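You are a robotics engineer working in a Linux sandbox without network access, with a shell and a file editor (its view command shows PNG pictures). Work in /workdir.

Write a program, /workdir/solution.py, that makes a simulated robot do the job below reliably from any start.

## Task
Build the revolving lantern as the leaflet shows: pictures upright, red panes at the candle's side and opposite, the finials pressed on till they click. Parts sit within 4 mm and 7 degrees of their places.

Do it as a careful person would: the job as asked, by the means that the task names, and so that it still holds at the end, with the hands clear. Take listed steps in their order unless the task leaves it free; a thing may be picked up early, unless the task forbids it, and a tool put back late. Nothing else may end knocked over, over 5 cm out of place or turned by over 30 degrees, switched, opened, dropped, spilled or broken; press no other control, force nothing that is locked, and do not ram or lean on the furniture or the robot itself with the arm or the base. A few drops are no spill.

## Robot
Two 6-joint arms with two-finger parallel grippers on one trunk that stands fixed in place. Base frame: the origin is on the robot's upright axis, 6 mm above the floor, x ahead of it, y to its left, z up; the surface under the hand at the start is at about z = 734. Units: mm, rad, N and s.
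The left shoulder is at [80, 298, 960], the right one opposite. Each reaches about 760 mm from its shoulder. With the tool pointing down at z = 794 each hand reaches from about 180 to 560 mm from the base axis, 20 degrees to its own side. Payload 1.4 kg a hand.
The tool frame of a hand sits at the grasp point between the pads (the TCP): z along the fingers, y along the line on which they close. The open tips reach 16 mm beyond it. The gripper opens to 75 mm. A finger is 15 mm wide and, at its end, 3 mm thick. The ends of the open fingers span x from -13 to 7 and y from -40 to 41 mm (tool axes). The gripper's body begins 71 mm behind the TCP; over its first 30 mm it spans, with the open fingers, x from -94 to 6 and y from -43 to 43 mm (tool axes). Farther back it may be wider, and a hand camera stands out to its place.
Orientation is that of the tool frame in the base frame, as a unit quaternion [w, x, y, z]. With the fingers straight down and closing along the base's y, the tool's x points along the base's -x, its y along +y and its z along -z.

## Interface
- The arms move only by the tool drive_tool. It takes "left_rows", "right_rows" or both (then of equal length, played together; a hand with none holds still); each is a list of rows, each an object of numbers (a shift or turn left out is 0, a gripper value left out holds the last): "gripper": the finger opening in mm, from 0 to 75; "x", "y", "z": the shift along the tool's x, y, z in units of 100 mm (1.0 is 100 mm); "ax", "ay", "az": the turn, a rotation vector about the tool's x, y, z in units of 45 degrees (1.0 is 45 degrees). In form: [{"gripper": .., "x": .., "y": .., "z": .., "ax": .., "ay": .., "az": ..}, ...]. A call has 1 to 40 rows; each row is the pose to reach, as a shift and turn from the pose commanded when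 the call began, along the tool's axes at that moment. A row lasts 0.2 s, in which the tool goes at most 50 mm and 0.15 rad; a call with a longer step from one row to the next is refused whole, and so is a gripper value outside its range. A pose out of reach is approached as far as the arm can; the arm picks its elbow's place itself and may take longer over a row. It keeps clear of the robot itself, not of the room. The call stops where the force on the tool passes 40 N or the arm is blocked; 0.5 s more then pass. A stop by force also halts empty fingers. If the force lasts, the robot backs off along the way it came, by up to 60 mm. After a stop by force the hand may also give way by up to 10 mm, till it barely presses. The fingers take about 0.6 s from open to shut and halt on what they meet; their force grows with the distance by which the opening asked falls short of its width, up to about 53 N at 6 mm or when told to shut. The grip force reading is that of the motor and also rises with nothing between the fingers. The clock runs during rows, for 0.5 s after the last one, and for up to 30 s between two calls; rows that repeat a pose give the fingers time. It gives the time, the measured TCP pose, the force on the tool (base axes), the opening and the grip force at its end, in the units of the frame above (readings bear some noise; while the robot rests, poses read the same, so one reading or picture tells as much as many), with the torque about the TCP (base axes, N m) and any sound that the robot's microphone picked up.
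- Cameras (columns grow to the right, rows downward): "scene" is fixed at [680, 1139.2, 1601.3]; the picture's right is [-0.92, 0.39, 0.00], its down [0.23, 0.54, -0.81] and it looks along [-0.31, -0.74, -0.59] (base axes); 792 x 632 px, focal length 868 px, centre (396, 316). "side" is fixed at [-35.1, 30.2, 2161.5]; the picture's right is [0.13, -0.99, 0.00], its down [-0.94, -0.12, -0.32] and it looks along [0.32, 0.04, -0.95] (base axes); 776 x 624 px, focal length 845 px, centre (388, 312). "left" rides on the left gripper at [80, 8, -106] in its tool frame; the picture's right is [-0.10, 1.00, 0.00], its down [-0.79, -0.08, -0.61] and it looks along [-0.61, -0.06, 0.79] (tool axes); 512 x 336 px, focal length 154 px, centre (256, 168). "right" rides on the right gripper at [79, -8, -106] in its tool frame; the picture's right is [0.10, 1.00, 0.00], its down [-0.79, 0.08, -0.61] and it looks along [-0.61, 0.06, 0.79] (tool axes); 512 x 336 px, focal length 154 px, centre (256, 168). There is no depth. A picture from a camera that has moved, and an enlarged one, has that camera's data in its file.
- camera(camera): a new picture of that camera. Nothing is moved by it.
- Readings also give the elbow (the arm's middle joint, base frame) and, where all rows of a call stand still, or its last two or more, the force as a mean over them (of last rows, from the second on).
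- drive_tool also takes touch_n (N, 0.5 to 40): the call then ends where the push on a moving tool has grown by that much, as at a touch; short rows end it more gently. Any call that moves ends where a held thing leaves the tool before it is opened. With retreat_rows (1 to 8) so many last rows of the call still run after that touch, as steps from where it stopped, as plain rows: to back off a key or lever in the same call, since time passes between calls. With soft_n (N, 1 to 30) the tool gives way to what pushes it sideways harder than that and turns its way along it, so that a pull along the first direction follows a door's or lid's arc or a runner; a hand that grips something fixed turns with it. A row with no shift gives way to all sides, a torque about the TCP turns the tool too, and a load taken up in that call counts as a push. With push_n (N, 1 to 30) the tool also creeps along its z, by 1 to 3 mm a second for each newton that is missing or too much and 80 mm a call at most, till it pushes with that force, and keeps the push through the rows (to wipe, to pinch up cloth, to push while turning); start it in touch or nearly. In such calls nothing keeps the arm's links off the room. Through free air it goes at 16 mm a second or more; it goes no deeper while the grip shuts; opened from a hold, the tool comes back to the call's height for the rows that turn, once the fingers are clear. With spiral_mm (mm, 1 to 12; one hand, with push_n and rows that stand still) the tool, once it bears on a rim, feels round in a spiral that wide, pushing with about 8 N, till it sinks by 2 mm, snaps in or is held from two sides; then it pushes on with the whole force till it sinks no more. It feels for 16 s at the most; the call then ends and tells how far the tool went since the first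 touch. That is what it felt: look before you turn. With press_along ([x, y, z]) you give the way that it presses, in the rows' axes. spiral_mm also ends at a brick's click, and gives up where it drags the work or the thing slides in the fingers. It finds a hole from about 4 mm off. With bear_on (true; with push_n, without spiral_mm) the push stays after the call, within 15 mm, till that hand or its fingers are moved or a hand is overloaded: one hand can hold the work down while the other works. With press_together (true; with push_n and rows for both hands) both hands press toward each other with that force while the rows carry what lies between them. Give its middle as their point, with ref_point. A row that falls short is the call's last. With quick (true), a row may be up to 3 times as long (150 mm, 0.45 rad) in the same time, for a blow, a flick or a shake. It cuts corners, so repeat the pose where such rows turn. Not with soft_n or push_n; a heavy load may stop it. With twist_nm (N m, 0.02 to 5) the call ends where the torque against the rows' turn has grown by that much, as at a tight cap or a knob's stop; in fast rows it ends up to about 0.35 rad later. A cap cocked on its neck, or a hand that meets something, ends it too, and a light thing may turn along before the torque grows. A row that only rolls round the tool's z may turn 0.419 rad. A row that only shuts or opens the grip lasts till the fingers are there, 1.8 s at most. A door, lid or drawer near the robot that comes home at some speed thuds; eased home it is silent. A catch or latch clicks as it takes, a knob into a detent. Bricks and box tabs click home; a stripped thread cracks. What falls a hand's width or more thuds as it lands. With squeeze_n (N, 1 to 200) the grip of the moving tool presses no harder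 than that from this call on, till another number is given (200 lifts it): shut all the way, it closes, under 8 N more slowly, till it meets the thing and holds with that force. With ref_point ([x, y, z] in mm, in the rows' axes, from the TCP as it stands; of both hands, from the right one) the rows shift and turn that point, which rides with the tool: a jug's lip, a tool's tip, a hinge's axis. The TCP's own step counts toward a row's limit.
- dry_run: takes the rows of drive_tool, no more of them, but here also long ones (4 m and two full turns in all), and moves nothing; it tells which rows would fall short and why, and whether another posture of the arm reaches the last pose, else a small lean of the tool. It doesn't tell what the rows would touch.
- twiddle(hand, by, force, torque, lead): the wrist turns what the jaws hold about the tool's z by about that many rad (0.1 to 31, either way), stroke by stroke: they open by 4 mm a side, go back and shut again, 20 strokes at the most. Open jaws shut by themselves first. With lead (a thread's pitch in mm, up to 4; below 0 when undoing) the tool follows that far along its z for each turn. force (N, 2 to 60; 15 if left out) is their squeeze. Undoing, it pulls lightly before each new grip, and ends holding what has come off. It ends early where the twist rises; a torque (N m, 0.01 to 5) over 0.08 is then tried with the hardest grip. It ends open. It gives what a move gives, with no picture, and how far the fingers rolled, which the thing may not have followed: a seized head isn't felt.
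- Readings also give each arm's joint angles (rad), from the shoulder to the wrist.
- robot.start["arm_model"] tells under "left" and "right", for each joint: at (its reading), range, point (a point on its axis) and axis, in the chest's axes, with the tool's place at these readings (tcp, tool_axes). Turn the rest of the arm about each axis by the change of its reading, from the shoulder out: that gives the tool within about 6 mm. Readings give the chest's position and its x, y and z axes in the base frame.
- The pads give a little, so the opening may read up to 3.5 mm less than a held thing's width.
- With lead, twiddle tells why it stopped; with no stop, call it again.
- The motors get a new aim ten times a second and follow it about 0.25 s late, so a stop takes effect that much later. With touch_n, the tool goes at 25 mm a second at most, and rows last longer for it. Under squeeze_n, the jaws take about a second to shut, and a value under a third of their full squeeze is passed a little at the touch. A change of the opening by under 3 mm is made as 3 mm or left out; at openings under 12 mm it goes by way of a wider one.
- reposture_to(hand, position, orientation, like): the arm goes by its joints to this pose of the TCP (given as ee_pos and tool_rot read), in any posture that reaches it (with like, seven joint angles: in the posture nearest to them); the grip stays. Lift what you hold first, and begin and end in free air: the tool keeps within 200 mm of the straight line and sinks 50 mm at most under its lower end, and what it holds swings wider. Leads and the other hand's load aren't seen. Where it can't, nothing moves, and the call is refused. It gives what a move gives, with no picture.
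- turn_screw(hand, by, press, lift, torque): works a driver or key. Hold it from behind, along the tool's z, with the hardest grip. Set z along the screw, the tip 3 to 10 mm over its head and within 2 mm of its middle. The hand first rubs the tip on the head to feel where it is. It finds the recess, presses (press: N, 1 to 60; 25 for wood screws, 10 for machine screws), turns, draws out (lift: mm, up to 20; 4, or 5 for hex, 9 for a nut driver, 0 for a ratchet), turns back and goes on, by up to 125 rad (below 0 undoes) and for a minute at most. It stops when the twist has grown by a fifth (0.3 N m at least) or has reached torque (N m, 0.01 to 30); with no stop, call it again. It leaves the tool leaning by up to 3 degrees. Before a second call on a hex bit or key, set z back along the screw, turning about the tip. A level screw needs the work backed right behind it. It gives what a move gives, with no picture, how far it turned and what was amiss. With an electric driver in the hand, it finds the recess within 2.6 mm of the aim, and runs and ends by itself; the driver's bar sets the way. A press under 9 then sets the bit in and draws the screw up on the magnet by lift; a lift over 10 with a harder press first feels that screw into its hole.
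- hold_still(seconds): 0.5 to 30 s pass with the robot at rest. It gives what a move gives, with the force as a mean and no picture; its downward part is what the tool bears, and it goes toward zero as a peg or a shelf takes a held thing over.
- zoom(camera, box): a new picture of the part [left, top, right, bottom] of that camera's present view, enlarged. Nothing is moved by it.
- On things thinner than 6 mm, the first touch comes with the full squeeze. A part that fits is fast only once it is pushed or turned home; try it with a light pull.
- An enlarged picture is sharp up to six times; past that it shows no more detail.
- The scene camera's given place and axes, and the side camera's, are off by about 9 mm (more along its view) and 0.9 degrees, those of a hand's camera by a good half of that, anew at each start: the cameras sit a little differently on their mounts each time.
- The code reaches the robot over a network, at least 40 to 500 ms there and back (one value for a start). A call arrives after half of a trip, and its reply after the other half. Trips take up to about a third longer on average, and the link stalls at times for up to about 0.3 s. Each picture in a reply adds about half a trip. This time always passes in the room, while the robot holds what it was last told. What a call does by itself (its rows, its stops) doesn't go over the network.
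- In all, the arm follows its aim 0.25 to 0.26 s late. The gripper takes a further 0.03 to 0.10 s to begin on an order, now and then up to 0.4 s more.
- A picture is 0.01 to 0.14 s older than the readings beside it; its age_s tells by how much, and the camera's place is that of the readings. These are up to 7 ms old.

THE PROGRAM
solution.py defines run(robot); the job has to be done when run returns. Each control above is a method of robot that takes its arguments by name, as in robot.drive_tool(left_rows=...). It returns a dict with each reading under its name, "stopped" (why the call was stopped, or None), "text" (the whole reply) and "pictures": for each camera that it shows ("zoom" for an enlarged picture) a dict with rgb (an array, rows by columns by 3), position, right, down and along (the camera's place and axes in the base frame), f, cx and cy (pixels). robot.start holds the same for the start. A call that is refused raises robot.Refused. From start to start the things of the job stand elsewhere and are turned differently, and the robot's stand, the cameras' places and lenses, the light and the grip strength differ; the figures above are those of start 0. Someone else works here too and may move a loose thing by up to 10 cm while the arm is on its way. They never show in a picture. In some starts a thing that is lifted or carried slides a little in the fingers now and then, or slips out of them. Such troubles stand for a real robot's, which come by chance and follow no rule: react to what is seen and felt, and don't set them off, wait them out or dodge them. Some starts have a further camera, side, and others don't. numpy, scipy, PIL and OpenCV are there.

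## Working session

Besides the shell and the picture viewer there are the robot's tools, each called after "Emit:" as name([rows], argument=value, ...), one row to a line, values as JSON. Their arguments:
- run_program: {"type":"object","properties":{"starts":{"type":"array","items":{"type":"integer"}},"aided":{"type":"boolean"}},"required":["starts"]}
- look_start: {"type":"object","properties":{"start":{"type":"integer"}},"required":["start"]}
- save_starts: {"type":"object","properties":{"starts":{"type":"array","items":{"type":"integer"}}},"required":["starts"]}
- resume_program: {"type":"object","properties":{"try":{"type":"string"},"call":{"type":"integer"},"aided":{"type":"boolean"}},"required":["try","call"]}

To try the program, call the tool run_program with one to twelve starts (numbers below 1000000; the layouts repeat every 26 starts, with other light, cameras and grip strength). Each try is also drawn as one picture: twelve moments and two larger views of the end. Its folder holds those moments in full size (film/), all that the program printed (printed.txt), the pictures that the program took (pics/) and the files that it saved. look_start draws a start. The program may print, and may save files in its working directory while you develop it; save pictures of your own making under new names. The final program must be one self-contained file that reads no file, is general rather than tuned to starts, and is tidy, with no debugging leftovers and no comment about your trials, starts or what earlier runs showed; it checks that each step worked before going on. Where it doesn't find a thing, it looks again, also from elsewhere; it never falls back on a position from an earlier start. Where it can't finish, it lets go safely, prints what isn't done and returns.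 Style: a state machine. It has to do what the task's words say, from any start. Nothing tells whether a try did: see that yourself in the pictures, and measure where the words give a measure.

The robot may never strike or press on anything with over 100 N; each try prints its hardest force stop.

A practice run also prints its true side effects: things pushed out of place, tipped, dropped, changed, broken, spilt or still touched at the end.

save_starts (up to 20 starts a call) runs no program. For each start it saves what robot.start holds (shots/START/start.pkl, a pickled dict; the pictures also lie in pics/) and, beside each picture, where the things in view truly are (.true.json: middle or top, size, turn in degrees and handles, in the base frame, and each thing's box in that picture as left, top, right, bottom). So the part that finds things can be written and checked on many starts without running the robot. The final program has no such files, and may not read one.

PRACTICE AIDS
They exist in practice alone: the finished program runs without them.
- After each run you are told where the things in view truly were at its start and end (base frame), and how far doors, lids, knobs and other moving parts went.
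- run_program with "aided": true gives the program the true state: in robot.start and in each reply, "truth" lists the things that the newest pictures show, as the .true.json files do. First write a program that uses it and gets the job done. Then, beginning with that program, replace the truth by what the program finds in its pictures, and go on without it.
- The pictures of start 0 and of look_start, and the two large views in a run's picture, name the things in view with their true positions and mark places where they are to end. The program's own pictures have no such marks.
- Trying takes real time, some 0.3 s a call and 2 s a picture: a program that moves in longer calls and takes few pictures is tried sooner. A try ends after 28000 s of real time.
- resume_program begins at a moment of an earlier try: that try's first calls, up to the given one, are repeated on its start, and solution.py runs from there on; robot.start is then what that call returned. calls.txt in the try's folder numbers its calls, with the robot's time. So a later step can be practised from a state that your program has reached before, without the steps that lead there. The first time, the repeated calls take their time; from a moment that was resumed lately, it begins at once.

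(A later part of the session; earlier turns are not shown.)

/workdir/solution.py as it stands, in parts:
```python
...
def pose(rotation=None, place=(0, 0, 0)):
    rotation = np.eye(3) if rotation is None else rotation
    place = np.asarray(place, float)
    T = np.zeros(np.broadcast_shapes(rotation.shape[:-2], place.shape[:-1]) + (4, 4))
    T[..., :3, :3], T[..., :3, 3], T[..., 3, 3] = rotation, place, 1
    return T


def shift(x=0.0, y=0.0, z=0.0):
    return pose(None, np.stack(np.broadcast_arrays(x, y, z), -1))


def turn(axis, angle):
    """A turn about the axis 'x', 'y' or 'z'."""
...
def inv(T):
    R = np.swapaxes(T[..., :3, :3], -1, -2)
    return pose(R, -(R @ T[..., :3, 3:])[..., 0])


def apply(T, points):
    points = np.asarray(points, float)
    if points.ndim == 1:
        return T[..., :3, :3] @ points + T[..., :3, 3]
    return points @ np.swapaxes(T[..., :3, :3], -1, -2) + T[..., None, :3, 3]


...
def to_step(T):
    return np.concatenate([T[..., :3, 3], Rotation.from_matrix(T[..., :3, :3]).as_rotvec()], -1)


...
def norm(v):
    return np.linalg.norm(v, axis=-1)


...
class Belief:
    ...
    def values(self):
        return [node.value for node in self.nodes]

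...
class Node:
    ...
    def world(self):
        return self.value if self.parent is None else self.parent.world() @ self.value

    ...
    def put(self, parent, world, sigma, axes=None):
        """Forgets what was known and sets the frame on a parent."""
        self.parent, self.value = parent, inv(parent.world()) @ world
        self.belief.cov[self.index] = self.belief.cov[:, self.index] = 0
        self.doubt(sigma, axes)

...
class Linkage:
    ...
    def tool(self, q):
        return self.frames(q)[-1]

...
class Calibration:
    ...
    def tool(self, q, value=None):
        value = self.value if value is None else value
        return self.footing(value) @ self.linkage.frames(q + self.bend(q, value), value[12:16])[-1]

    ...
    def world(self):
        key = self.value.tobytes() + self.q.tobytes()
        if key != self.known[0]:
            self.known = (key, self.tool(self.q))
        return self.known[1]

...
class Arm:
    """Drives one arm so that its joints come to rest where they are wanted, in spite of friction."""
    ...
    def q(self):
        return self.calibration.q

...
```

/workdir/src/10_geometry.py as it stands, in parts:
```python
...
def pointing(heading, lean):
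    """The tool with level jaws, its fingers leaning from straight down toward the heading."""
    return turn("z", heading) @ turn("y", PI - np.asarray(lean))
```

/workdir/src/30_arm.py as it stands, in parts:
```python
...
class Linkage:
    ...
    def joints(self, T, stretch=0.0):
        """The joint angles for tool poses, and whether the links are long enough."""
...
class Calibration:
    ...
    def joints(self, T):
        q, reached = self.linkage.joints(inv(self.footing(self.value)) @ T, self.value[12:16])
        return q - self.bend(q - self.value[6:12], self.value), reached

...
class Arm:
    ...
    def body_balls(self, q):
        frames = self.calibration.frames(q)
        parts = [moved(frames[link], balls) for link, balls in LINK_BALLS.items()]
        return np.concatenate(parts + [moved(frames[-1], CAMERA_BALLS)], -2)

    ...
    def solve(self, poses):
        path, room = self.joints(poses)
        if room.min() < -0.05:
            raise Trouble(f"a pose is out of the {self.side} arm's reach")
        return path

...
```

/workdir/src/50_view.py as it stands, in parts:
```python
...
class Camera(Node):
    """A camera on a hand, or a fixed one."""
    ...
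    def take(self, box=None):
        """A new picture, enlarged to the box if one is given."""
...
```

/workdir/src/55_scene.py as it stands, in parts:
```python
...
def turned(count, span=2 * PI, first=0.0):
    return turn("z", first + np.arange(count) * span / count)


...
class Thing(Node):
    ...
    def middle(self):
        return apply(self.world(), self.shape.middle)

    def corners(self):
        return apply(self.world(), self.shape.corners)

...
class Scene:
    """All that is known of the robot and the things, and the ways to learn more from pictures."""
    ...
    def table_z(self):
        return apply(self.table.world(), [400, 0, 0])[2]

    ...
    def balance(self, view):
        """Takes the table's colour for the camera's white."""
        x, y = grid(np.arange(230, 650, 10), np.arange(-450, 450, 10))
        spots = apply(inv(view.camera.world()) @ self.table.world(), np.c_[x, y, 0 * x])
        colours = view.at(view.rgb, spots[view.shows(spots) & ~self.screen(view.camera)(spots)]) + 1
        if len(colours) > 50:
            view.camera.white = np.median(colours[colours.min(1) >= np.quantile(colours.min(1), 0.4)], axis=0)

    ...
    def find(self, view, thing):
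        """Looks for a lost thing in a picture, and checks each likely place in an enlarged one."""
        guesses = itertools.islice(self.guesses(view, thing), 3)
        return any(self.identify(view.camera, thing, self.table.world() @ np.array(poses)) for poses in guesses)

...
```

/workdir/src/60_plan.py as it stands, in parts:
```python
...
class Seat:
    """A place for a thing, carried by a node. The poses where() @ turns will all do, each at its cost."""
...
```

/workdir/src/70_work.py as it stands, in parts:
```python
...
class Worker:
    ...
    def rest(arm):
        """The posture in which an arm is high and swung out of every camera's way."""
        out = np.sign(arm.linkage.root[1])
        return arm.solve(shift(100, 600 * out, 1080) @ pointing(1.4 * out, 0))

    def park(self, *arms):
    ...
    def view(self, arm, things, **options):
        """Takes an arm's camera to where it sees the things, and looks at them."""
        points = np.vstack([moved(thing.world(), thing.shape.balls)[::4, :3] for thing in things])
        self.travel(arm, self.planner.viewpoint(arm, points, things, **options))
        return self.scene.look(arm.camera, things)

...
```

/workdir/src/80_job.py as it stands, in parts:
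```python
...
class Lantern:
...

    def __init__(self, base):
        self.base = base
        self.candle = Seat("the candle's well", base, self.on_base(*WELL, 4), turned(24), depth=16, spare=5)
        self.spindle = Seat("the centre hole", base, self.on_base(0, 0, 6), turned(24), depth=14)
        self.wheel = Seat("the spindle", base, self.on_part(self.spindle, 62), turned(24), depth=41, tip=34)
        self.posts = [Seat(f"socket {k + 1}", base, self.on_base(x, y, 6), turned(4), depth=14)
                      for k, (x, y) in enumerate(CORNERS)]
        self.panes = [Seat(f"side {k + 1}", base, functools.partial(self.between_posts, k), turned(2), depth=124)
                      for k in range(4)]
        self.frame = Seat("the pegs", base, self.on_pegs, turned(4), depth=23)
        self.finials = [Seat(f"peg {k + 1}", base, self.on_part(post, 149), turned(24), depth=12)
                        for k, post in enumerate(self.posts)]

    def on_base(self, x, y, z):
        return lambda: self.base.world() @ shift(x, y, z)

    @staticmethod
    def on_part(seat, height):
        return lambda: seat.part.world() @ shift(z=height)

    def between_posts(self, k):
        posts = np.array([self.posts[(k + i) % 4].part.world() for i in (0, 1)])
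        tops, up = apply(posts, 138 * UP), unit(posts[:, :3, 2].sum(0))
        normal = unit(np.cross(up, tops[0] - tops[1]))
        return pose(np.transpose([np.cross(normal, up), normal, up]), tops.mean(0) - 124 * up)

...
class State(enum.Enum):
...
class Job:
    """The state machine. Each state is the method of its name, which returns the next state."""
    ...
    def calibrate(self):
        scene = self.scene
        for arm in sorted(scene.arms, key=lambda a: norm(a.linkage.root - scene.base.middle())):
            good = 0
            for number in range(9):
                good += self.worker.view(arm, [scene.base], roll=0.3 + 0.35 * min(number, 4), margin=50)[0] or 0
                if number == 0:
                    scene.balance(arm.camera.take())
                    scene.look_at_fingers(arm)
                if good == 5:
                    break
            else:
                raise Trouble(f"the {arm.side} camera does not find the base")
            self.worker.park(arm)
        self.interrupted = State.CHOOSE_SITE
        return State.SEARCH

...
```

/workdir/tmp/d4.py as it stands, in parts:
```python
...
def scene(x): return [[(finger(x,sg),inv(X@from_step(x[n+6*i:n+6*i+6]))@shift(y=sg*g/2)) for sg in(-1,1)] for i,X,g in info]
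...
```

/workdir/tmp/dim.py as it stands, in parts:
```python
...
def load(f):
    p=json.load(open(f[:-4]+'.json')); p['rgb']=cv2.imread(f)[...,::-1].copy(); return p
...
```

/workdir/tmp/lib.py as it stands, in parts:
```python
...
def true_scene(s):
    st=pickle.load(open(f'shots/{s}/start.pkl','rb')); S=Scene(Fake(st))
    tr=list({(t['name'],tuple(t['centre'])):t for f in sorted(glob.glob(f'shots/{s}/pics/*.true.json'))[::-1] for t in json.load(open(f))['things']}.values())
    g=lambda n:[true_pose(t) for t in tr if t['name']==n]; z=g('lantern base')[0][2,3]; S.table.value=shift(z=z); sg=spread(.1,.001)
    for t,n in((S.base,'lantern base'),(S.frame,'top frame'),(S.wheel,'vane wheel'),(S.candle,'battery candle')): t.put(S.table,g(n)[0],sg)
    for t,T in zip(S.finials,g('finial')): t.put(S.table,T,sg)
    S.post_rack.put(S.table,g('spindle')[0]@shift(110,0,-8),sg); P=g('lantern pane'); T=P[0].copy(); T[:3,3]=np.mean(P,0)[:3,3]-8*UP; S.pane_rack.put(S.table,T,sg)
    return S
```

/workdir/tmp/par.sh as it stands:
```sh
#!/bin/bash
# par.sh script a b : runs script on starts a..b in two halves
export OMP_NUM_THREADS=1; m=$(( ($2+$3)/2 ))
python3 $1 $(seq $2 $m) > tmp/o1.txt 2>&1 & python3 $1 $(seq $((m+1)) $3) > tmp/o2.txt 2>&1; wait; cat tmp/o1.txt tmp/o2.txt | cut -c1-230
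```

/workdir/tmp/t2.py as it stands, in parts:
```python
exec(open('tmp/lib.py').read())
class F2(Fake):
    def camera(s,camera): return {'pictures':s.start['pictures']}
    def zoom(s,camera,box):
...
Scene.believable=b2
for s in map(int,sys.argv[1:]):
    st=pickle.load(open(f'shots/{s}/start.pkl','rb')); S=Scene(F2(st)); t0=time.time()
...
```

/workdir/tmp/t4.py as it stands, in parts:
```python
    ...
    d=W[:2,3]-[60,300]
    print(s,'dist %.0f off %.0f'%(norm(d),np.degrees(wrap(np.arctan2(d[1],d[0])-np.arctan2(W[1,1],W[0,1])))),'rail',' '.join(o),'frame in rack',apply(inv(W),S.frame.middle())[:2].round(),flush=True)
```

```bash
cd /workdir && python3 - <<'EOF'
p='src/80_job.py'; s=open(p).read()
a=s.index('    def __init__(self, base):'); b=s.index('    def between_posts')
s=s[:a]+'''    def __init__(self, base):
        self.base = base

        def seat(name, turns, *where, **sizes):
            return Seat(name, base, functools.partial(*where), turned(turns), **sizes)

        self.candle = seat("the candle's well", 24, self.on_base, *WELL, 4, depth=16, spare=5)
        self.spindle = seat("the centre hole", 24, self.on_base, 0, 0, 6, depth=14)
        self.wheel = seat("the spindle", 24, self.on_part, self.spindle, 62, depth=41, tip=34)
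        self.posts = [seat(f"socket {k + 1}", 4, self.on_base, *CORNERS[k], 6, depth=14) for k in range(4)]
        self.panes = [seat(f"side {k + 1}", 2, self.between_posts, k, depth=124) for k in range(4)]
        self.frame = seat("the pegs", 4, self.on_pegs, depth=23)
        self.finials = [seat(f"peg {k + 1}", 24, self.on_part, self.posts[k], 149, depth=12) for k in range(4)]

    def on_base(self, x, y, z):
        return self.base.world() @ shift(x, y, z)

    def on_part(self, seat, height):
        return self.base.world() @ seat.part.value @ shift(z=height)

'''+s[b:]
open(p,'w').write(s)
EOF
cat > src/90_dev.py <<'EOF'


# ================================================================ DEV ONLY
import io, pickle, time, zipfile, zlib, base64, traceback
np.set_printoptions(linewidth=200, suppress=True, precision=1)
class D: n = 0; t = 0; job = None; robot = None; pic = None; rec = None; text = ''
def log(*a):
    with open('log.txt', 'a') as f: print(D.n, *a, file=f)
def f6(s): return '[%.1f %.1f %.1f|%.0f %.0f %.0f]' % (*s[:3], *(1000 * np.asarray(s[3:])))
def store(name, data):
    with zipfile.ZipFile('rec.zip', 'a') as z: z.writestr(name, data)
def flush():
    if D.rec: store('%04d.pkl' % D.rec['n'], pickle.dumps(D.rec)); D.rec = None
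class Proxy:
    def __getattr__(self, k):
        v = getattr(D.robot, k)
        if k in ('start', 'Refused'): return v
        def call(**kw):
            flush(); r = v(**kw); D.n += 1; D.t = r.get('time_s', D.t)
            if 'truth' in r: D.truth = r['truth']
            if k in ('zoom', 'camera'):
                p = dict(r['pictures']['zoom' if k == 'zoom' else kw['camera']])
                p['rgb'] = cv2.imencode('.jpg', p['rgb'][:, :, ::-1], [1, 90, cv2.IMWRITE_JPEG_SAMPLING_FACTOR, cv2.IMWRITE_JPEG_SAMPLING_FACTOR_444])[1].tobytes()
                D.rec = dict(n=D.n, cam=kw['camera'], pic=p, m=[], truth=r.get('truth'))
            else:
                odd = [l for l in r['text'].split('\n') if not l.startswith(('left', 'right', 'time_s', 'chest'))]
                if odd or r['stopped']: log('TEXT', r['stopped'], odd)
            return r
        return call
def snap(S):
    N = S.belief.nodes
    return dict(v=[(n.value, N.index(n.parent) if getattr(n, 'parent', None) is not None else None, getattr(n, 'lost', None)) for n in N],
                a=[(a.q, a.opening, a.calibration.side_of_play) for a in S.arms])
def hook(cls, name):
    def deco(f):
        old = getattr(cls, name)
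        def new(self, *a, **k): return f(old, self, *a, **k)
        new.__name__ = name; setattr(cls, name, new)
    return deco
def shapes(S): return {t.name: t.shape for t in S.things}
class P(pickle.Pickler):
    def persistent_id(self, o):
        if isinstance(o, Proxy): return 'P'
        if isinstance(o, Shape): return 'S' + [k for k, t in ((t.name, t.shape) for t in D.job.scene.things) if t is o][0]
        if isinstance(o, type) and globals().get(o.__name__) is o: return 'G' + o.__name__
class U(pickle.Unpickler):
    def persistent_load(self, k):
        return Proxy() if k == 'P' else globals()[k[1:]] if k[0] == 'G' else globals()[{'top frame': 'frame', 'vane wheel': 'wheel'}.get(k[1:], k[1:]).replace(' ', '_') + '_shape']()
@hook(Job, 'step')
def _(old, job):
    D.job = job
    if not OFFLINE:
        b = io.BytesIO(); P(b).dump(job); store('ck%04d' % D.n, zlib.compress(b.getvalue()))
    log('== %s t=%.0f cpu=%.0f' % (job.state.name, D.t, time.process_time()))
    if job.state.name == STOP_AT: job.state = State.DONE; return
    old(job)
@hook(Trouble, '__init__')
def _(old, e, *a): log('TROUBLE', *a); old(e, *a)
@hook(Scene, 'match')
def _(old, S, view, node, group=None, bodies=None):
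    m = old(S, view, node, group, bodies); name = getattr(node, 'name', 'fingers')
    m.e = e = dict(name=name, i=S.belief.nodes.index(node), sup=m.support, sur=m.surprise, count=m.count, exp=m.expected, pose=m.pose, cov=m.cov, ok=False, col=None)
    if D.rec:
        D.rec.setdefault('snap', snap(S)); D.rec['white'] = view.camera.white
        if m.count >= 12: D.rec['m'].append(e)
    return m
@hook(Scene, 'accept')
def _(old, S, m, node, *a):
    m.e['ok'] = True; old(S, m, node, *a)
def brief():
    out = {}
    for e in D.rec['m']:
        if e['i'] not in out or e['ok'] or not out[e['i']]['ok'] and e['sup'] > out[e['i']]['sup']: out[e['i']] = e
    return ' '.join('%s%s:%.0f/%.0f/%.1f' % ('' if e['ok'] else '!', e['name'].split()[-1][:4], e['sup'] * 100, e['sur'], norm(e['pose'][:3, 3] - e['exp'][:3, 3])) for e in out.values() if e['count'] >= 20)
@hook(Scene, 'look')
def _(old, S, cam, *a, **k):
    r = old(S, cam, *a, **k); log('  look', cam.name[0], brief()); return r
@hook(Scene, 'identify')
def _(old, S, cam, t, *a, **k):
    r = old(S, cam, t, *a, **k); log('  identify', cam.name, brief(), t.middle()); return r
@hook(Scene, 'look_at_fingers')
def _(old, S, arm):
    old(S, arm); log('  fingers', arm.side, brief(), f6(to_step(inv(arm.told_mount) @ arm.camera.value)))
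def lean(T): return 'lean %.0f' % np.degrees(np.arccos(-T[2, 2]) * -np.sign(T[2, 0]))
@hook(Worker, 'grasp')
def _(old, W, plan, *a):
    log('GRASP', plan.thing.name, plan.arm.side, plan.thing.middle(), lean(plan.thing.world() @ plan.grip), 'cost %.1f' % plan.cost)
    D.ref = lambda: (plan.thing.world() @ plan.grip, plan.arm.tool(), plan.arm)
    try: return old(W, plan, *a)
    finally: D.ref = None
@hook(Worker, 'insert')
def _(old, W, arm, seat, spin):
    part = arm.held; log('INSERT', part.name, seat.name, (seat.where() @ spin)[:3, 3], lean(arm.tool()), 'q', np.array2string(arm.q, precision=2))
    D.ref = lambda: (seat.where() @ spin @ shift(z=seat.tip), part.world() @ shift(z=seat.tip), arm)
    return old(W, arm, seat, spin)
def err():
    if not getattr(D, 'ref', None): return ''
    G, T, arm = D.ref(); R = turn('z', -arm.q[0])[:3, :3]
    return f6(np.r_[R @ (T[:3, 3] - G[:3, 3]), R @ to_step(T @ inv(G))[3:]])
@hook(Worker, 'watch')
def _(old, W, *a, **k):
    r = old(W, *a, **k); log('  seen', err()); return r
for _name in 'stroke', 'line', 'press', 'grip', 'rub':
    if hasattr(Arm, _name):
        @hook(Arm, _name)
        def _(old, arm, *a, _name=_name, **k):
            r = old(arm, *a, **k); log(' ', _name, '%.0f' % a[0] if _name in ('press', 'grip') else '', err(), 'F', arm.force, 'open %.1f' % arm.opening); return r
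@hook(Arm, 'glide')
def _(old, arm, corners, *a):
    old(arm, corners, *a); log('  glide', arm.side[0], len(corners), arm.tool()[:3, 3].round(), 'off %.0f' % (1000 * np.abs(arm.q - corners[-1]).max()), 'open %.1f' % arm.opening)
def run(robot):
    D.robot = robot
    if CHECKPOINT:
        job = U(io.BytesIO(zlib.decompress(base64.b64decode(CHECKPOINT[1])))).load(); D.n = CHECKPOINT[0]
    else:
        job = Job(Proxy())
        for c in [*job.scene.fixed, *[a.camera for a in job.scene.arms]]: c.whole.rgb = c.whole.light = None
    try:
        exec(PATCH, globals(), dict(job=job)); job.run()
    except Exception: print(traceback.format_exc()[-900:]); log(traceback.format_exc())
    flush(); print('calls', D.n, 't', D.t)
EOF
cat > build.py <<'EOF'
#!/usr/bin/env python3
"""build.py final | dev [STOP_AT] [run-folder call] ; optional tmp/patch.py is exec'd with job"""
import sys,glob,zipfile,base64,os
s=''.join(open(f).read() for f in sorted(glob.glob('src/[1-8][0-9]_*.py')))
a=sys.argv[1:]
if a[0]=='dev':
    ck=None
    if len(a)>2: ck=(int(a[3]),base64.b64encode(zipfile.ZipFile(f'runs/{a[2]}/rec.zip').read('ck%04d'%int(a[3]))).decode())
    s+=open('src/90_dev.py').read()+'\nOFFLINE=False\nSTOP_AT=%r\nPATCH=%r\nCHECKPOINT=%r\n'%(a[1] if len(a)>1 else '',os.environ.get('PATCH',''),ck)
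compile(s,'solution.py','exec'); open('solution.py','w').write(s); print(len(s.split('\n')),'lines')
EOF
chmod +x build.py
cat > tmp/sim.py <<'EOF'
# kinematic dry run of the whole job with perfect sight
exec(open('tmp/lib.py').read())
import os
OFFLINE=True; STOP_AT=os.environ.get('STOP','')
exec(open('src/90_dev.py').read())
LOG=[]
def log(*a): LOG.append(' '.join(map(str,a)))
class Kin:
    class Refused(Exception): pass
    def __init__(s,st): s.start=st
def send(arm,aims,opening=None,**k):
    D.n+=1; D.t+=len(aims)*.2+.8
    if opening is not None: arm.opening=opening or D.width
def follow(arm,path,opening=None,**k):
    send(arm,path,opening); arm.calibration.q=np.array(path[-1]); arm.commanded=arm.linkage.tool(arm.q); arm.heard+='click'
    if arm.held is D.job.scene.pane_rack: pass
Arm.send,Arm.follow=send,follow
Scene.look=lambda S,c,things,*a,**k:[True]*len(things)
Scene.identify=lambda *a,**k:True
Scene.look_at_fingers=Scene.balance=Camera.take=Job.search_with=lambda *a:None
@hook(Worker,'grasp')
def _(old,W,plan,*a): D.width=plan.how.width-1; return old(W,plan,*a)
exec(open('tmp/simfix.py').read()) if os.path.exists('tmp/simfix.py') else 0
for s in map(int,sys.argv[1:]):
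    S=true_scene(s); extra=pickle.load(open('tmp/extra.pkl','rb'))[s]
    if extra['leaflet'] is not None: S.leaflet.put(S.table,shift(z=S.table_z())@extra['leaflet'],np.zeros(6))
    for f in S.finials:
        for T in extra['finials']:
            T=shift(z=S.table_z())@T
            if f.lost and min(norm(g.middle()-apply(T,f.shape.middle)) for g in S.finials if not g.lost)>40: f.put(S.table,T,np.zeros(6))
    S0=Scene; Scene=lambda r:S; job=Job(Kin(None)); Scene=S0; D.n=D.t=0; LOG.clear(); t0=time.time(); job.lost=lambda:[]
    out=io.StringIO()
    with contextlib.redirect_stdout(out): job.run()
    open(f'tmp/sim{s}.txt','w').write('\n'.join(LOG))
    print(s,'t=%.0f cpu=%.0f'%(D.t,time.time()-t0),' '.join(l.split()[1][:2]+('L' if 'left' in l else 'R')+l.split()[-1].split('.')[0] for l in LOG if l.startswith('GRASP')),out.getvalue().strip().split('\n')[-1][:80],flush=True)
EOF
cat > tmp/extra.py <<'EOF'
src=open('tmp/t2.py').read(); exec(src[:src.index('for s in map')])
for s in map(int,sys.argv[1:]):
    st=pickle.load(open(f'shots/{s}/start.pkl','rb')); S=Scene(F2(st))
    for cam in S.fixed:
        v=cam.take(); S.balance(v)
        for t in S.things:
            if t.lost: S.find(v,t)
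    d=true_scene(s).base.middle()-S.base.middle(); d=shift(d[0],d[1]) if not S.base.lost else pose()
    pickle.dump(dict(leaflet=None if S.leaflet.lost else d@S.leaflet.value,finials=[d@f.value for f in S.finials if not f.lost]),open(f'tmp/extra{s}.pkl','wb'))
    print(s,[t.name for t in S.things if t.lost],end='; ')
EOF
bash tmp/par.sh tmp/extra.py 0 25; python3 -c "
import pickle;pickle.dump({s:pickle.load(open(f'tmp/extra{s}.pkl','rb')) for s in range(26)},open('tmp/extra.pkl','wb'))"; rm tmp/extra[0-9]*.pkl; OMP_NUM_THREADS=1 timeout 280 python3 tmp/sim.py 0
```

```text
0 []; 1 []; 2 []; 3 []; 4 []; 5 []; 6 []; 7 []; 8 []; 9 []; 10 []; 11 []; 12 []; 13 []; 14 ['finial', 'finial', 'finial', 'finial']; 15 []; 16 []; 17 ['finial', 'finial', 'finial']; 18 []; 19 []; 20 []; 21 []; 22 []; 23 []; 24 [];
0 t=4 cpu=0  SURVEY: a pose is out of the left arm's reach
```

```bash
cd /workdir && OMP_NUM_THREADS=1 python3 - <<'EOF'
exec(open('tmp/lib.py').read())
S=true_scene(0); a=S.arms[0]; print(a.linkage.low,a.linkage.high,a.linkage.lengths,a.linkage.tcp,a.q)
print(a.joints(shift(100,600,1080)@pointing(1.4,0)))
for q in ([1.44,0,1.45,1.5,0,0],[1.44,-.2,1.65,1.5,0,0],[1.44,-.3,1.75,1.4,0,0]): print(a.tool(np.array(q))[:3,3], a.body_balls(np.array(q))[:,:3].max(0))
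EOF
cat tmp/o2.txt | tail -c 200
```

```text
[-3.02 -1.54  0.15 -1.3  -1.54 -2.06] [2.58 2.06 2.81 1.78 1.54 2.06] [ 19.96 263.96 252.19  73.99] [ 44.07   0.03 166.29] [-0.12  0.02  1.49  1.63 -0.01 -0.12]
(array([ 1.43,  0.4 ,  0.68,  2.06, -0.  ,  0.03]), array(-0.28))
[  95.49  569.8  1008.19] [ 133.52  636.67 1278.07]
[  88.65  517.73 1003.38] [ 126.66  584.49 1273.  ]
[ 88.47 516.4  998.29] [ 125.19  573.32 1266.52]
13 []; 14 ['finial', 'finial', 'finial', 'finial']; 15 []; 16 []; 17 ['finial', 'finial', 'finial']; 18 []; 19 []; 20 []; 21 []; 22 []; 23 []; 24 []; 25 []; 
```

```bash
cd /workdir && python3 - <<'EOF'
p='src/70_work.py'; s=open(p).read()
s=s.replace('''        out = np.sign(arm.linkage.root[1])
        return arm.solve(shift(100, 600 * out, 1080) @ pointing(1.4 * out, 0))
''','''        return np.array([1.35 * np.sign(arm.linkage.root[1]), -0.1, 1.35, 1.5, 0, 0])
''')
open(p,'w').write(s)
EOF
OMP_NUM_THREADS=1 timeout 280 python3 tmp/sim.py 0; grep -v "stroke\|seen\|  grip\|  line" tmp/sim0.txt | head -70 | cut -c1-150
```

```text
0 t=615 cpu=23 caL0 baL0 caL0 spL0 vaL0 poR0 poR0 poR0 poR0 paL2 paL1 paL0 paL1 toL0 fiL7 fiR0 clicked True
== SURVEY t=0 cpu=0
  glide l 1 [ 122.  576. 1061.] off 0 open 75.0
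  glide r 1 [ 122. -577. 1061.] off 0 open 75.0
== CALIBRATE t=7 cpu=1
  glide l 1 [515. 292. 898.] off 0 open 75.0
  glide l 1 [494. 306. 909.] off 0 open 75.0
  glide l 1 [453. 325. 906.] off 0 open 75.0
  glide l 1 [450. 315. 871.] off 0 open 75.0
  glide l 1 [341. 243. 865.] off 0 open 75.0
  glide l 1 [ 122.  576. 1061.] off 0 open 75.0
  glide r 1 [378. 162. 945.] off 0 open 75.0
  glide r 1 [383. 176. 922.] off 0 open 75.0
  glide r 1 [412. 210. 909.] off 0 open 75.0
  glide r 1 [450. 184. 909.] off 0 open 75.0
  glide r 1 [410. 172. 895.] off 0 open 75.0
  glide r 2 [ 122. -577. 1061.] off 0 open 75.0
== SEARCH t=52 cpu=3
== CHOOSE_SITE t=52 cpu=3
== PLACE_BASE t=52 cpu=3
GRASP candle left [407. -93. 757.] lean 27 cost 0.9
  glide l 2 [407. -93. 807.] off 0 open 52.0
  glide l 3 [515. 115. 784.] off 0 open 27.0
INSERT candle a free spot [515. 115. 734.] lean 27 q [-0.38  0.77  1.33  0.56  0.02  0.03]
== PLACE_BASE t=82 cpu=4
GRASP base left [494. 278. 744.] lean 10 cost 0.5
  glide l 2 [550. 258. 795.] off 0 open 48.0
  glide l 2 [301. -45. 782.] off 0 open 32.0
INSERT base the site [360. -50. 734.] lean 10 q [-0.98  0.75  1.32  0.91  0.1   0.58]
== FIT_CANDLE t=113 cpu=5
GRASP candle left [515. 115. 757.] lean 18 cost 0.1
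  glide l 2 [515. 115. 807.] off 0 open 52.0
  glide r 1 [ 295. -250.  811.] off 0 open 75.0
  glide l 2 [330. -50. 804.] off 0 open 27.0
INSERT candle the candle's well [330. -50. 738.] lean 18 q [-0.92  0.68  1.37  0.77 -0.04 -0.12]
== FIT_SPINDLE t=147 cpu=6
GRASP spindle left [534.   19.  810.1] lean 40 cost 0.1
  glide l 2 [534.  19. 902.] off 0 open 32.0
  glide r 1 [ 295. -250.  811.] off 0 open 75.0
  glide l 1 [360. -50. 892.] off 0 open 5.0
INSERT spindle the centre hole [360. -50. 740.] lean 40 q [-0.88  0.34  1.64  0.45 -0.06 -0.07]
== FIT_WHEEL t=178 cpu=7
GRASP vane wheel left [336. 159. 767.] lean 24 cost 0.8
  glide l 2 [336. 159. 842.] off 0 open 40.8
  glide r 1 [ 327. -216.  868.] off 0 open 75.0
  glide l 2 [360. -50. 929.] off 0 open 13.8
INSERT vane wheel the spindle [360. -50. 802.] lean 24 q [-0.9   0.56  1.06  1.17 -0.24 -0.59]
== FIT_POSTS t=212 cpu=9
GRASP post right [ 545.5 -200.7  822.1] lean 33 cost 0.5
  glide r 1 [ 545. -201.  914.] off 0 open 44.0
  glide l 2 [445. 137. 867.] off 0 open 75.0
  glide r 2 [416.   6. 904.] off 0 open 17.0
INSERT post socket 2 [416.   6. 740.] lean 33 q [0.79 0.52 1.25 0.93 0.4  0.7 ]
== FIT_POSTS t=244 cpu=10
GRASP post right [ 542.6 -145.8  822.1] lean 33 cost 0.4
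  glide r 3 [ 543. -146.  914.] off 0 open 44.0
  glide l 1 [379.  68. 843.] off 0 open 75.0
  glide r 1 [ 416. -106.  904.] off 0 open 17.0
INSERT post socket 1 [ 416. -106.  740.] lean 33 q [0.57 0.25 1.65 0.73 0.3  0.49]
== FIT_POSTS t=276 cpu=11
GRASP post right [539.8 -90.8 822.1] lean 26 cost 0.7
  glide r 2 [540. -91. 915.] off 0 open 44.0
  glide l 1 [ 133.   -6. 1002.] off 0 open 75.0
  glide r 3 [304.   6. 904.] off 0 open 17.0
INSERT post socket 3 [304.   6. 740.] lean 26 q [ 0.84  0.29  1.55  0.94 -0.3  -0.68]
== FIT_POSTS t=310 cpu=13
GRASP post right [536.9 -35.9 822.1] lean 33 cost 0.7
  glide r 3 [537. -36. 915.] off 0 open 44.0
  glide l 1 [293.  58. 939.] off 0 open 75.0
  glide r 3 [ 304. -106.  904.] off 0 open 17.0
INSERT post socket 4 [ 304. -106.  740.] lean 33 q [ 0.8  -0.06  1.98  0.78  0.4   0.71]
```

```bash
cd /workdir
./build.py dev FIT_FRAME
```

```text
2058 lines
```

Emit:
run_program(starts=[0,9], aided=true)

```text
start 0: the program ran to its end; ended at 751 s after 364 calls; force stops 0; side effects: none; picture: runs/011_start0/film.png
truly, at the start (base frame, mm): lantern base middle [494.0, 278.0, 744.0], turned 75.0 degrees; lantern post middle [537.0, -36.0, 822.0], turned -87.0 degrees; lantern post middle [540.0, -91.0, 822.0], turned -87.0 degrees; lantern post middle [543.0, -146.0, 822.0], turned -87.0 degrees; lantern post middle [545.0, -200.0, 822.0], turned -87.0 degrees; lantern pane middle [427.0, 462.0, 803.0], turned -93.0 degrees; lantern pane middle [463.0, 460.0, 803.0], turned -93.0 degrees; lantern pane middle [503.0, 458.0, 803.0], turned -93.0 degrees; lantern pane middle [539.0, 456.0, 803.0], turned -93.0 degrees; battery candle middle [407.0, -93.0, 757.0], turned 6.0 degrees; spindle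 middle [534.0, 19.0, 810.0], turned -87.0 degrees; vane wheel middle [336.0, 159.0, 767.0], turned -112.0 degrees; top frame middle [312.0, 474.0, 739.0], turned -5.0 degrees; finial middle [290.0, 78.0, 743.0], turned 153.0 degrees; finial middle [443.0, 62.0, 743.0], turned -85.0 degrees; finial middle [249.0, -133.0, 743.0], turned 54.0 degrees
truly, at the end (base frame, mm): lantern base middle [364.0, -49.0, 744.0], turned -90.0 degrees; lantern post middle [308.0, 8.0, 820.0], turned 0.0 degrees; lantern post middle [307.0, -104.0, 820.0], turned -90.0 degrees; lantern post middle [419.0, -105.0, 820.0], turned -90.0 degrees; lantern post middle [420.0, 7.0, 820.0], turned -90.0 degrees; lantern pane middle [419.0, -49.0, 815.0], turned 90.0 degrees; lantern pane middle [363.0, -105.0, 815.0], turned 180.0 degrees; lantern pane middle [308.0, -48.0, 815.0], turned 90.0 degrees; lantern pane middle [363.0, 7.0, 815.0], turned 179.0 degrees; battery candle middle [334.0, -48.0, 762.0], turned -24.0 degrees; spindle middle [365.0, -49.0, 808.0], turned -105.0 degrees; vane wheel middle [365.0, -49.0, 835.0], turned -93.0 degrees; top frame middle [312.0, 474.0, 739.0], turned -5.0 degrees; finial middle [290.0, 78.0, 743.0], turned 153.0 degrees; finial middle [443.0, 62.0, 743.0], turned -85.0 degrees; finial middle [249.0, -133.0, 743.0], turned 54.0 degrees
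  return self._open_to_write(zinfo, force_zip64=force_zip64)
  return self._open_to_write(zinfo, force_zip64=force_zip64)
  return self._open_to_write(zinfo, force_zip64=force_zip64)
calls 364 t 749.3

start 9: the program ran to its end; ended at 307 s after 168 calls; force stops 0; side effects: none; picture: runs/011_start9/film.png
truly, at the start (base frame, mm): lantern base middle [443.0, 178.0, 749.0], turned -96.0 degrees; lantern post middle [543.0, -37.0, 827.0], turned -80.0 degrees; lantern post middle [553.0, -91.0, 827.0], turned -80.0 degrees; lantern post middle [562.0, -145.0, 827.0], turned -80.0 degrees; lantern post middle [571.0, -199.0, 827.0], turned -80.0 degrees; lantern pane middle [394.0, 485.0, 808.0], turned -72.0 degrees; lantern pane middle [428.0, 497.0, 808.0], turned -72.0 degrees; lantern pane middle [466.0, 509.0, 808.0], turned -72.0 degrees; lantern pane middle [500.0, 520.0, 808.0], turned -72.0 degrees; battery candle middle [455.0, -80.0, 762.0], turned -41.0 degrees; spindle middle [534.0, 18.0, 815.0], turned -80.0 degrees; vane wheel middle [662.0, -99.0, 772.0], turned 159.0 degrees; top frame middle [286.0, 378.0, 744.0], turned 94.0 degrees; finial middle [336.0, -17.0, 752.0], turned -102.0 degrees; finial middle [374.0, -2.0, 748.0], turned -98.0 degrees; finial middle [383.0, -107.0, 748.0], turned -14.0 degrees
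truly, at the end (base frame, mm): lantern base middle [336.0, 41.0, 749.0], turned -90.0 degrees; lantern post middle [541.0, -37.0, 827.0], turned -80.0 degrees; lantern post middle [551.0, -91.0, 827.0], turned -80.0 degrees; lantern post middle [561.0, -145.0, 827.0], turned -80.0 degrees; lantern post middle [571.0, -200.0, 827.0], turned -79.0 degrees; lantern pane middle [394.0, 485.0, 808.0], turned -72.0 degrees; lantern pane middle [428.0, 497.0, 808.0], turned -72.0 degrees; lantern pane middle [466.0, 509.0, 808.0], turned -72.0 degrees; lantern pane middle [500.0, 520.0, 808.0], turned -72.0 degrees; battery candle middle [305.0, 42.0, 767.0], turned -40.0 degrees; spindle middle [336.0, 41.0, 813.0], turned -90.0 degrees; vane wheel middle [662.0, -99.0, 772.0], turned 159.0 degrees; top frame middle [286.0, 378.0, 744.0], turned 94.0 degrees; finial middle [462.0, -163.0, 752.0], turned -102.0 degrees; finial middle [296.0, 216.0, 748.0], turned 13.0 degrees; finial middle [383.0, -107.0, 748.0], turned -14.0 degrees
  return self._open_to_write(zinfo, force_zip64=force_zip64)
FIT_WHEEL: a pose is out of the left arm's reach
  return self._open_to_write(zinfo, force_zip64=force_zip64)
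FIT_WHEEL: no vane wheel can be brought to the spindle
  return self._open_to_write(zinfo, force_zip64=force_zip64)
FIT_WHEEL: no vane wheel can be brought to the spindle
calls 168 t 307.2
```

```bash
cd /workdir; ls -la runs/011_start0 | head; sed -n 1,125p runs/011_start0/log.txt | grep -v glide | cut -c1-130
```

```text
total 12868
drwxr-xr-x  4 agent agent     4096 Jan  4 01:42 .
drwxr-xr-x 16 agent agent     4096 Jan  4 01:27 ..
-rw-r--r--  1 agent agent     7213 Jan  1  1970 calls.txt
drwxr-xr-x  2 agent agent     4096 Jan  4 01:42 film
-rw-r--r--  1 agent agent  1275167 Jan  1  1970 film.png
-rw-r--r--  1 agent agent    26815 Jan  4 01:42 log.txt
drwxr-xr-x  2 agent agent    12288 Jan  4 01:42 pics
-rw-r--r--  1 agent agent      618 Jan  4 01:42 printed.txt
-rw-r--r--  1 agent agent 11723651 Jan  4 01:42 rec.zip
0 == SURVEY t=0 cpu=0
4   identify side base:99/3/5.6 [495.6 278.2 749.6]
5   identify side fram:99/3/2.0 [310.5 473.3 744.3]
6   identify side leaf:60/7/10.6 [726.1 249.6 865.2]
7   identify side rack:93/2/6.2 [540.7 -87.4 749.6]
8   identify side rack:98/2/3.1 [481.3 462.4 753.2]
9   identify side whee:82/0/2.8 [335.6 162.  771. ]
10   identify side fini:95/10/6.3 [ 251.1 -130.4  746.9]
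11   identify side fini:98/0/0.5 [444.3  66.2 746.9]
12   identify side fini:89/0/1.8 [ 420.4 -178.2  746.9]
13   identify side fini:92/9/5.9 [290.6  81.1 746.9]
14   identify side cand:93/0/0.6 [408.3 -89.2 760.8]
15 == CALIBRATE t=7 cpu=23
17   look l base:100/2/13.8
19   fingers left fing:93/2/2.0 [1.1 0.3 4.0|-2 -3 -6]
21   look l base:100/4/2.5
23   look l base:89/1/0.9
25   look l base:100/1/0.3
27   look l base:98/2/1.1
30   look r base:99/3/33.8
32   fingers right fing:96/1/5.7 [0.0 3.7 6.6|-1 1 -2]
34   look r base:97/0/0.5
36   look r base:98/3/2.9
38   look r base:99/2/1.0
40   look r base:99/1/0.7
41 == SEARCH t=94 cpu=26
41 == CHOOSE_SITE t=94 cpu=26
41 == PLACE_BASE t=94 cpu=26
41 GRASP candle left [408.3 -89.8 756.7] lean 27 cost 0.9
43   look l cand:89/3/2.9
44   stroke  [-0.8 -0.6 27.0|2 1 2] F [-0.1 -0.6  1.5] open 52.0
45   stroke  [-0.6 -0.5 1.4|0 4 0] F [-1.7  0.8  0.6] open 52.0
46   stroke  [0.6 -0.5 1.1|1 -1 0] F [ 0.1 -0.3  1.1] open 52.0
47   grip 0 [0.5 -0.9 1.0|-3 1 -6] F [-1.   0.9  1.3] open 26.7
48   line   F [-0.8 -0.5 -2.3] open 26.7
49   look l cand:91/0/0.4
50 INSERT candle a free spot [500.  130.  734.6] lean 27 q [-0.34  0.73  1.42  0.54  0.12  0.14]
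51   look l cand:91/0/0.3
51   seen [-2.0 -0.7 20.5|-8 13 -0]
52   stroke  [-3.1 1.2 2.8|-0 10 4] F [-0.9  0.1  1.4] open 26.7
53   line  [3.3 -0.3 2.1|-0 -13 1] F [-0.7  0.5  0.7] open 26.7
55   grip 42 [3.2 -0.2 2.2|0 -12 1] F [0.1 0.1 0.1] open 41.7
56   line  [0.0 -0.0 0.0|-0 0 -0] F [ 0.2  0.3 -1.6] open 41.7
57   look l cand:90/4/5.4
57   seen [3.9 -0.4 0.0|-0 0 -0]
57 == PLACE_BASE t=130 cpu=28
57 GRASP base left [494.5 283.5 744.2] lean 10 cost 0.5
59   look l base:99/0/2.5
60   stroke  [-1.1 1.5 16.9|6 0 3] F [-0.6 -1.2  1.1] open 47.8
61   stroke  [-0.6 0.3 2.5|-1 6 2] F [ 0.4 -0.2  0.1] open 47.8
62   stroke  [-0.5 0.4 -0.3|-1 4 2] F [-0.6 -0.3  0.9] open 47.8
63   grip 0 [1.0 0.1 -0.7|-3 -3 -1] F [0.5 0.3 1.3] open 31.1
64   line   F [ 1.5 -0.2 -4.8] open 31.1
65   look l base:99/2/2.1
66 INSERT base the site [370.  -50.  734.4] lean 9 q [-0.95  0.8   1.29  0.96  0.16  0.6 ]
67   look l base:97/0/0.3
67   seen [-12.7 -2.8 8.4|-26 40 4]
68   stroke  [-11.3 -3.5 0.6|-18 39 4] F [-3.2  1.3  1.2] open 31.1
69   line  [-6.6 -0.1 -2.0|4 23 6] F [-2.   3.2  1.2] open 31.1
71   grip 46 [-6.9 -1.7 -1.8|2 25 3] F [-0.2 -0.   0.7] open 46.1
72   line  [-0.0 0.0 0.0|0 -0 -0] F [-0.4  0.6 -0.5] open 46.1
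73   look l base:99/8/7.2
73   seen [-4.6 -1.5 -0.0|-0 0 4]
73 == FIT_CANDLE t=169 cpu=30
73 GRASP candle left [504.5 127.8 757.9] lean 27 cost 0.1
75   look l cand:83/0/0.7
76   stroke  [-1.6 -0.3 27.3|-0 7 0] F [-0.7  0.1  1.1] open 52.0
77   stroke  [-1.2 1.1 2.8|5 -1 -0] F [-1.1  0.2  1.4] open 52.0
78   stroke  [0.2 0.0 -0.7|-3 2 2] F [-2.3 -0.3  1.7] open 52.0
79   grip 0 [0.7 0.1 -0.8|-1 -1 -1] F [-0.7 -0.1  0.9] open 26.5
80   line   F [ 0.6 -1.1 -1.6] open 26.5
81   look l cand:89/0/0.5
83 INSERT candle the candle's well [336.2 -47.2 738.9] lean 27 q [-0.89  0.59  1.59  0.51 -0.   -0.12]
84   look r base:98/5/5.5 cand:100/1/1.5
85   look l base:99/1/0.7 cand:90/1/0.2
85   seen [-0.7 0.8 36.1|-10 11 6]
86   stroke  [-1.7 -0.0 19.6|-1 7 1] F [ 0.  -0.7  0.9] open 26.5
87   look r base:99/1/0.4 cand:100/3/0.7
88   look l base:99/6/1.6 cand:91/3/0.5
88   seen [-1.2 -1.7 19.9|1 6 -3]
89   stroke  [-0.3 -1.9 10.0|-0 3 -6] F [-0.2 -0.2 -0.2] open 26.5
90   look r base:96/2/0.5 cand:100/0/0.3
91   look l base:97/11/1.0 cand:87/1/0.2
91   seen [-0.5 -1.0 10.3|-2 3 -4]
92   line  [-0.1 0.2 4.2|-1 0 0] F [-1.3  0.6  2.8] open 26.5
93   look r base:97/0/0.2 cand:99/0/0.3
94   look l base:96/1/0.2 cand:82/1/0.2
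94   seen [-0.1 0.1 4.4|-4 -4 2]
96   grip 42 [-0.6 -0.9 6.4|-8 -3 -2] F [-1.1  0.9  0.3] open 41.7
97   line  [0.0 0.0 0.0|-0 0 0] F [-0.4 -0.8 -1.5] open 41.7
98   look r base:98/1/0.2 cand:90/5/2.1
99   look l base:98/2/0.5 cand:97/1/0.6
99   seen [-0.3 -0.2 2.3|1 -1 -0]
99 == FIT_SPINDLE t=215 cpu=32
99 GRASP spindle left [534.7  23.1 811.8] lean 40 cost 0.1
101   look l rack:98/3/1.3 spin:89/0/0.0
102   stroke  [-0.8 -1.0 26.7|-0 3 2] F [ 1.4 -0.6  1.2] open 31.6
103   stroke  [-0.6 0.2 1.9|3 3 1] F [1.2 0.5 0.7] open 31.6
104   stroke  [-0.4 0.4 0.8|1 3 1] F [0.1 0.1 0.8] open 31.6
105   grip 0 [-0.8 0.4 -1.0|2 1 -1] F [-0.3 -0.5  0.5] open 4.9
106   line   F [ 0.3 -1.2 -1.1] open 4.9
107   look l spin:91/0/0.4
```

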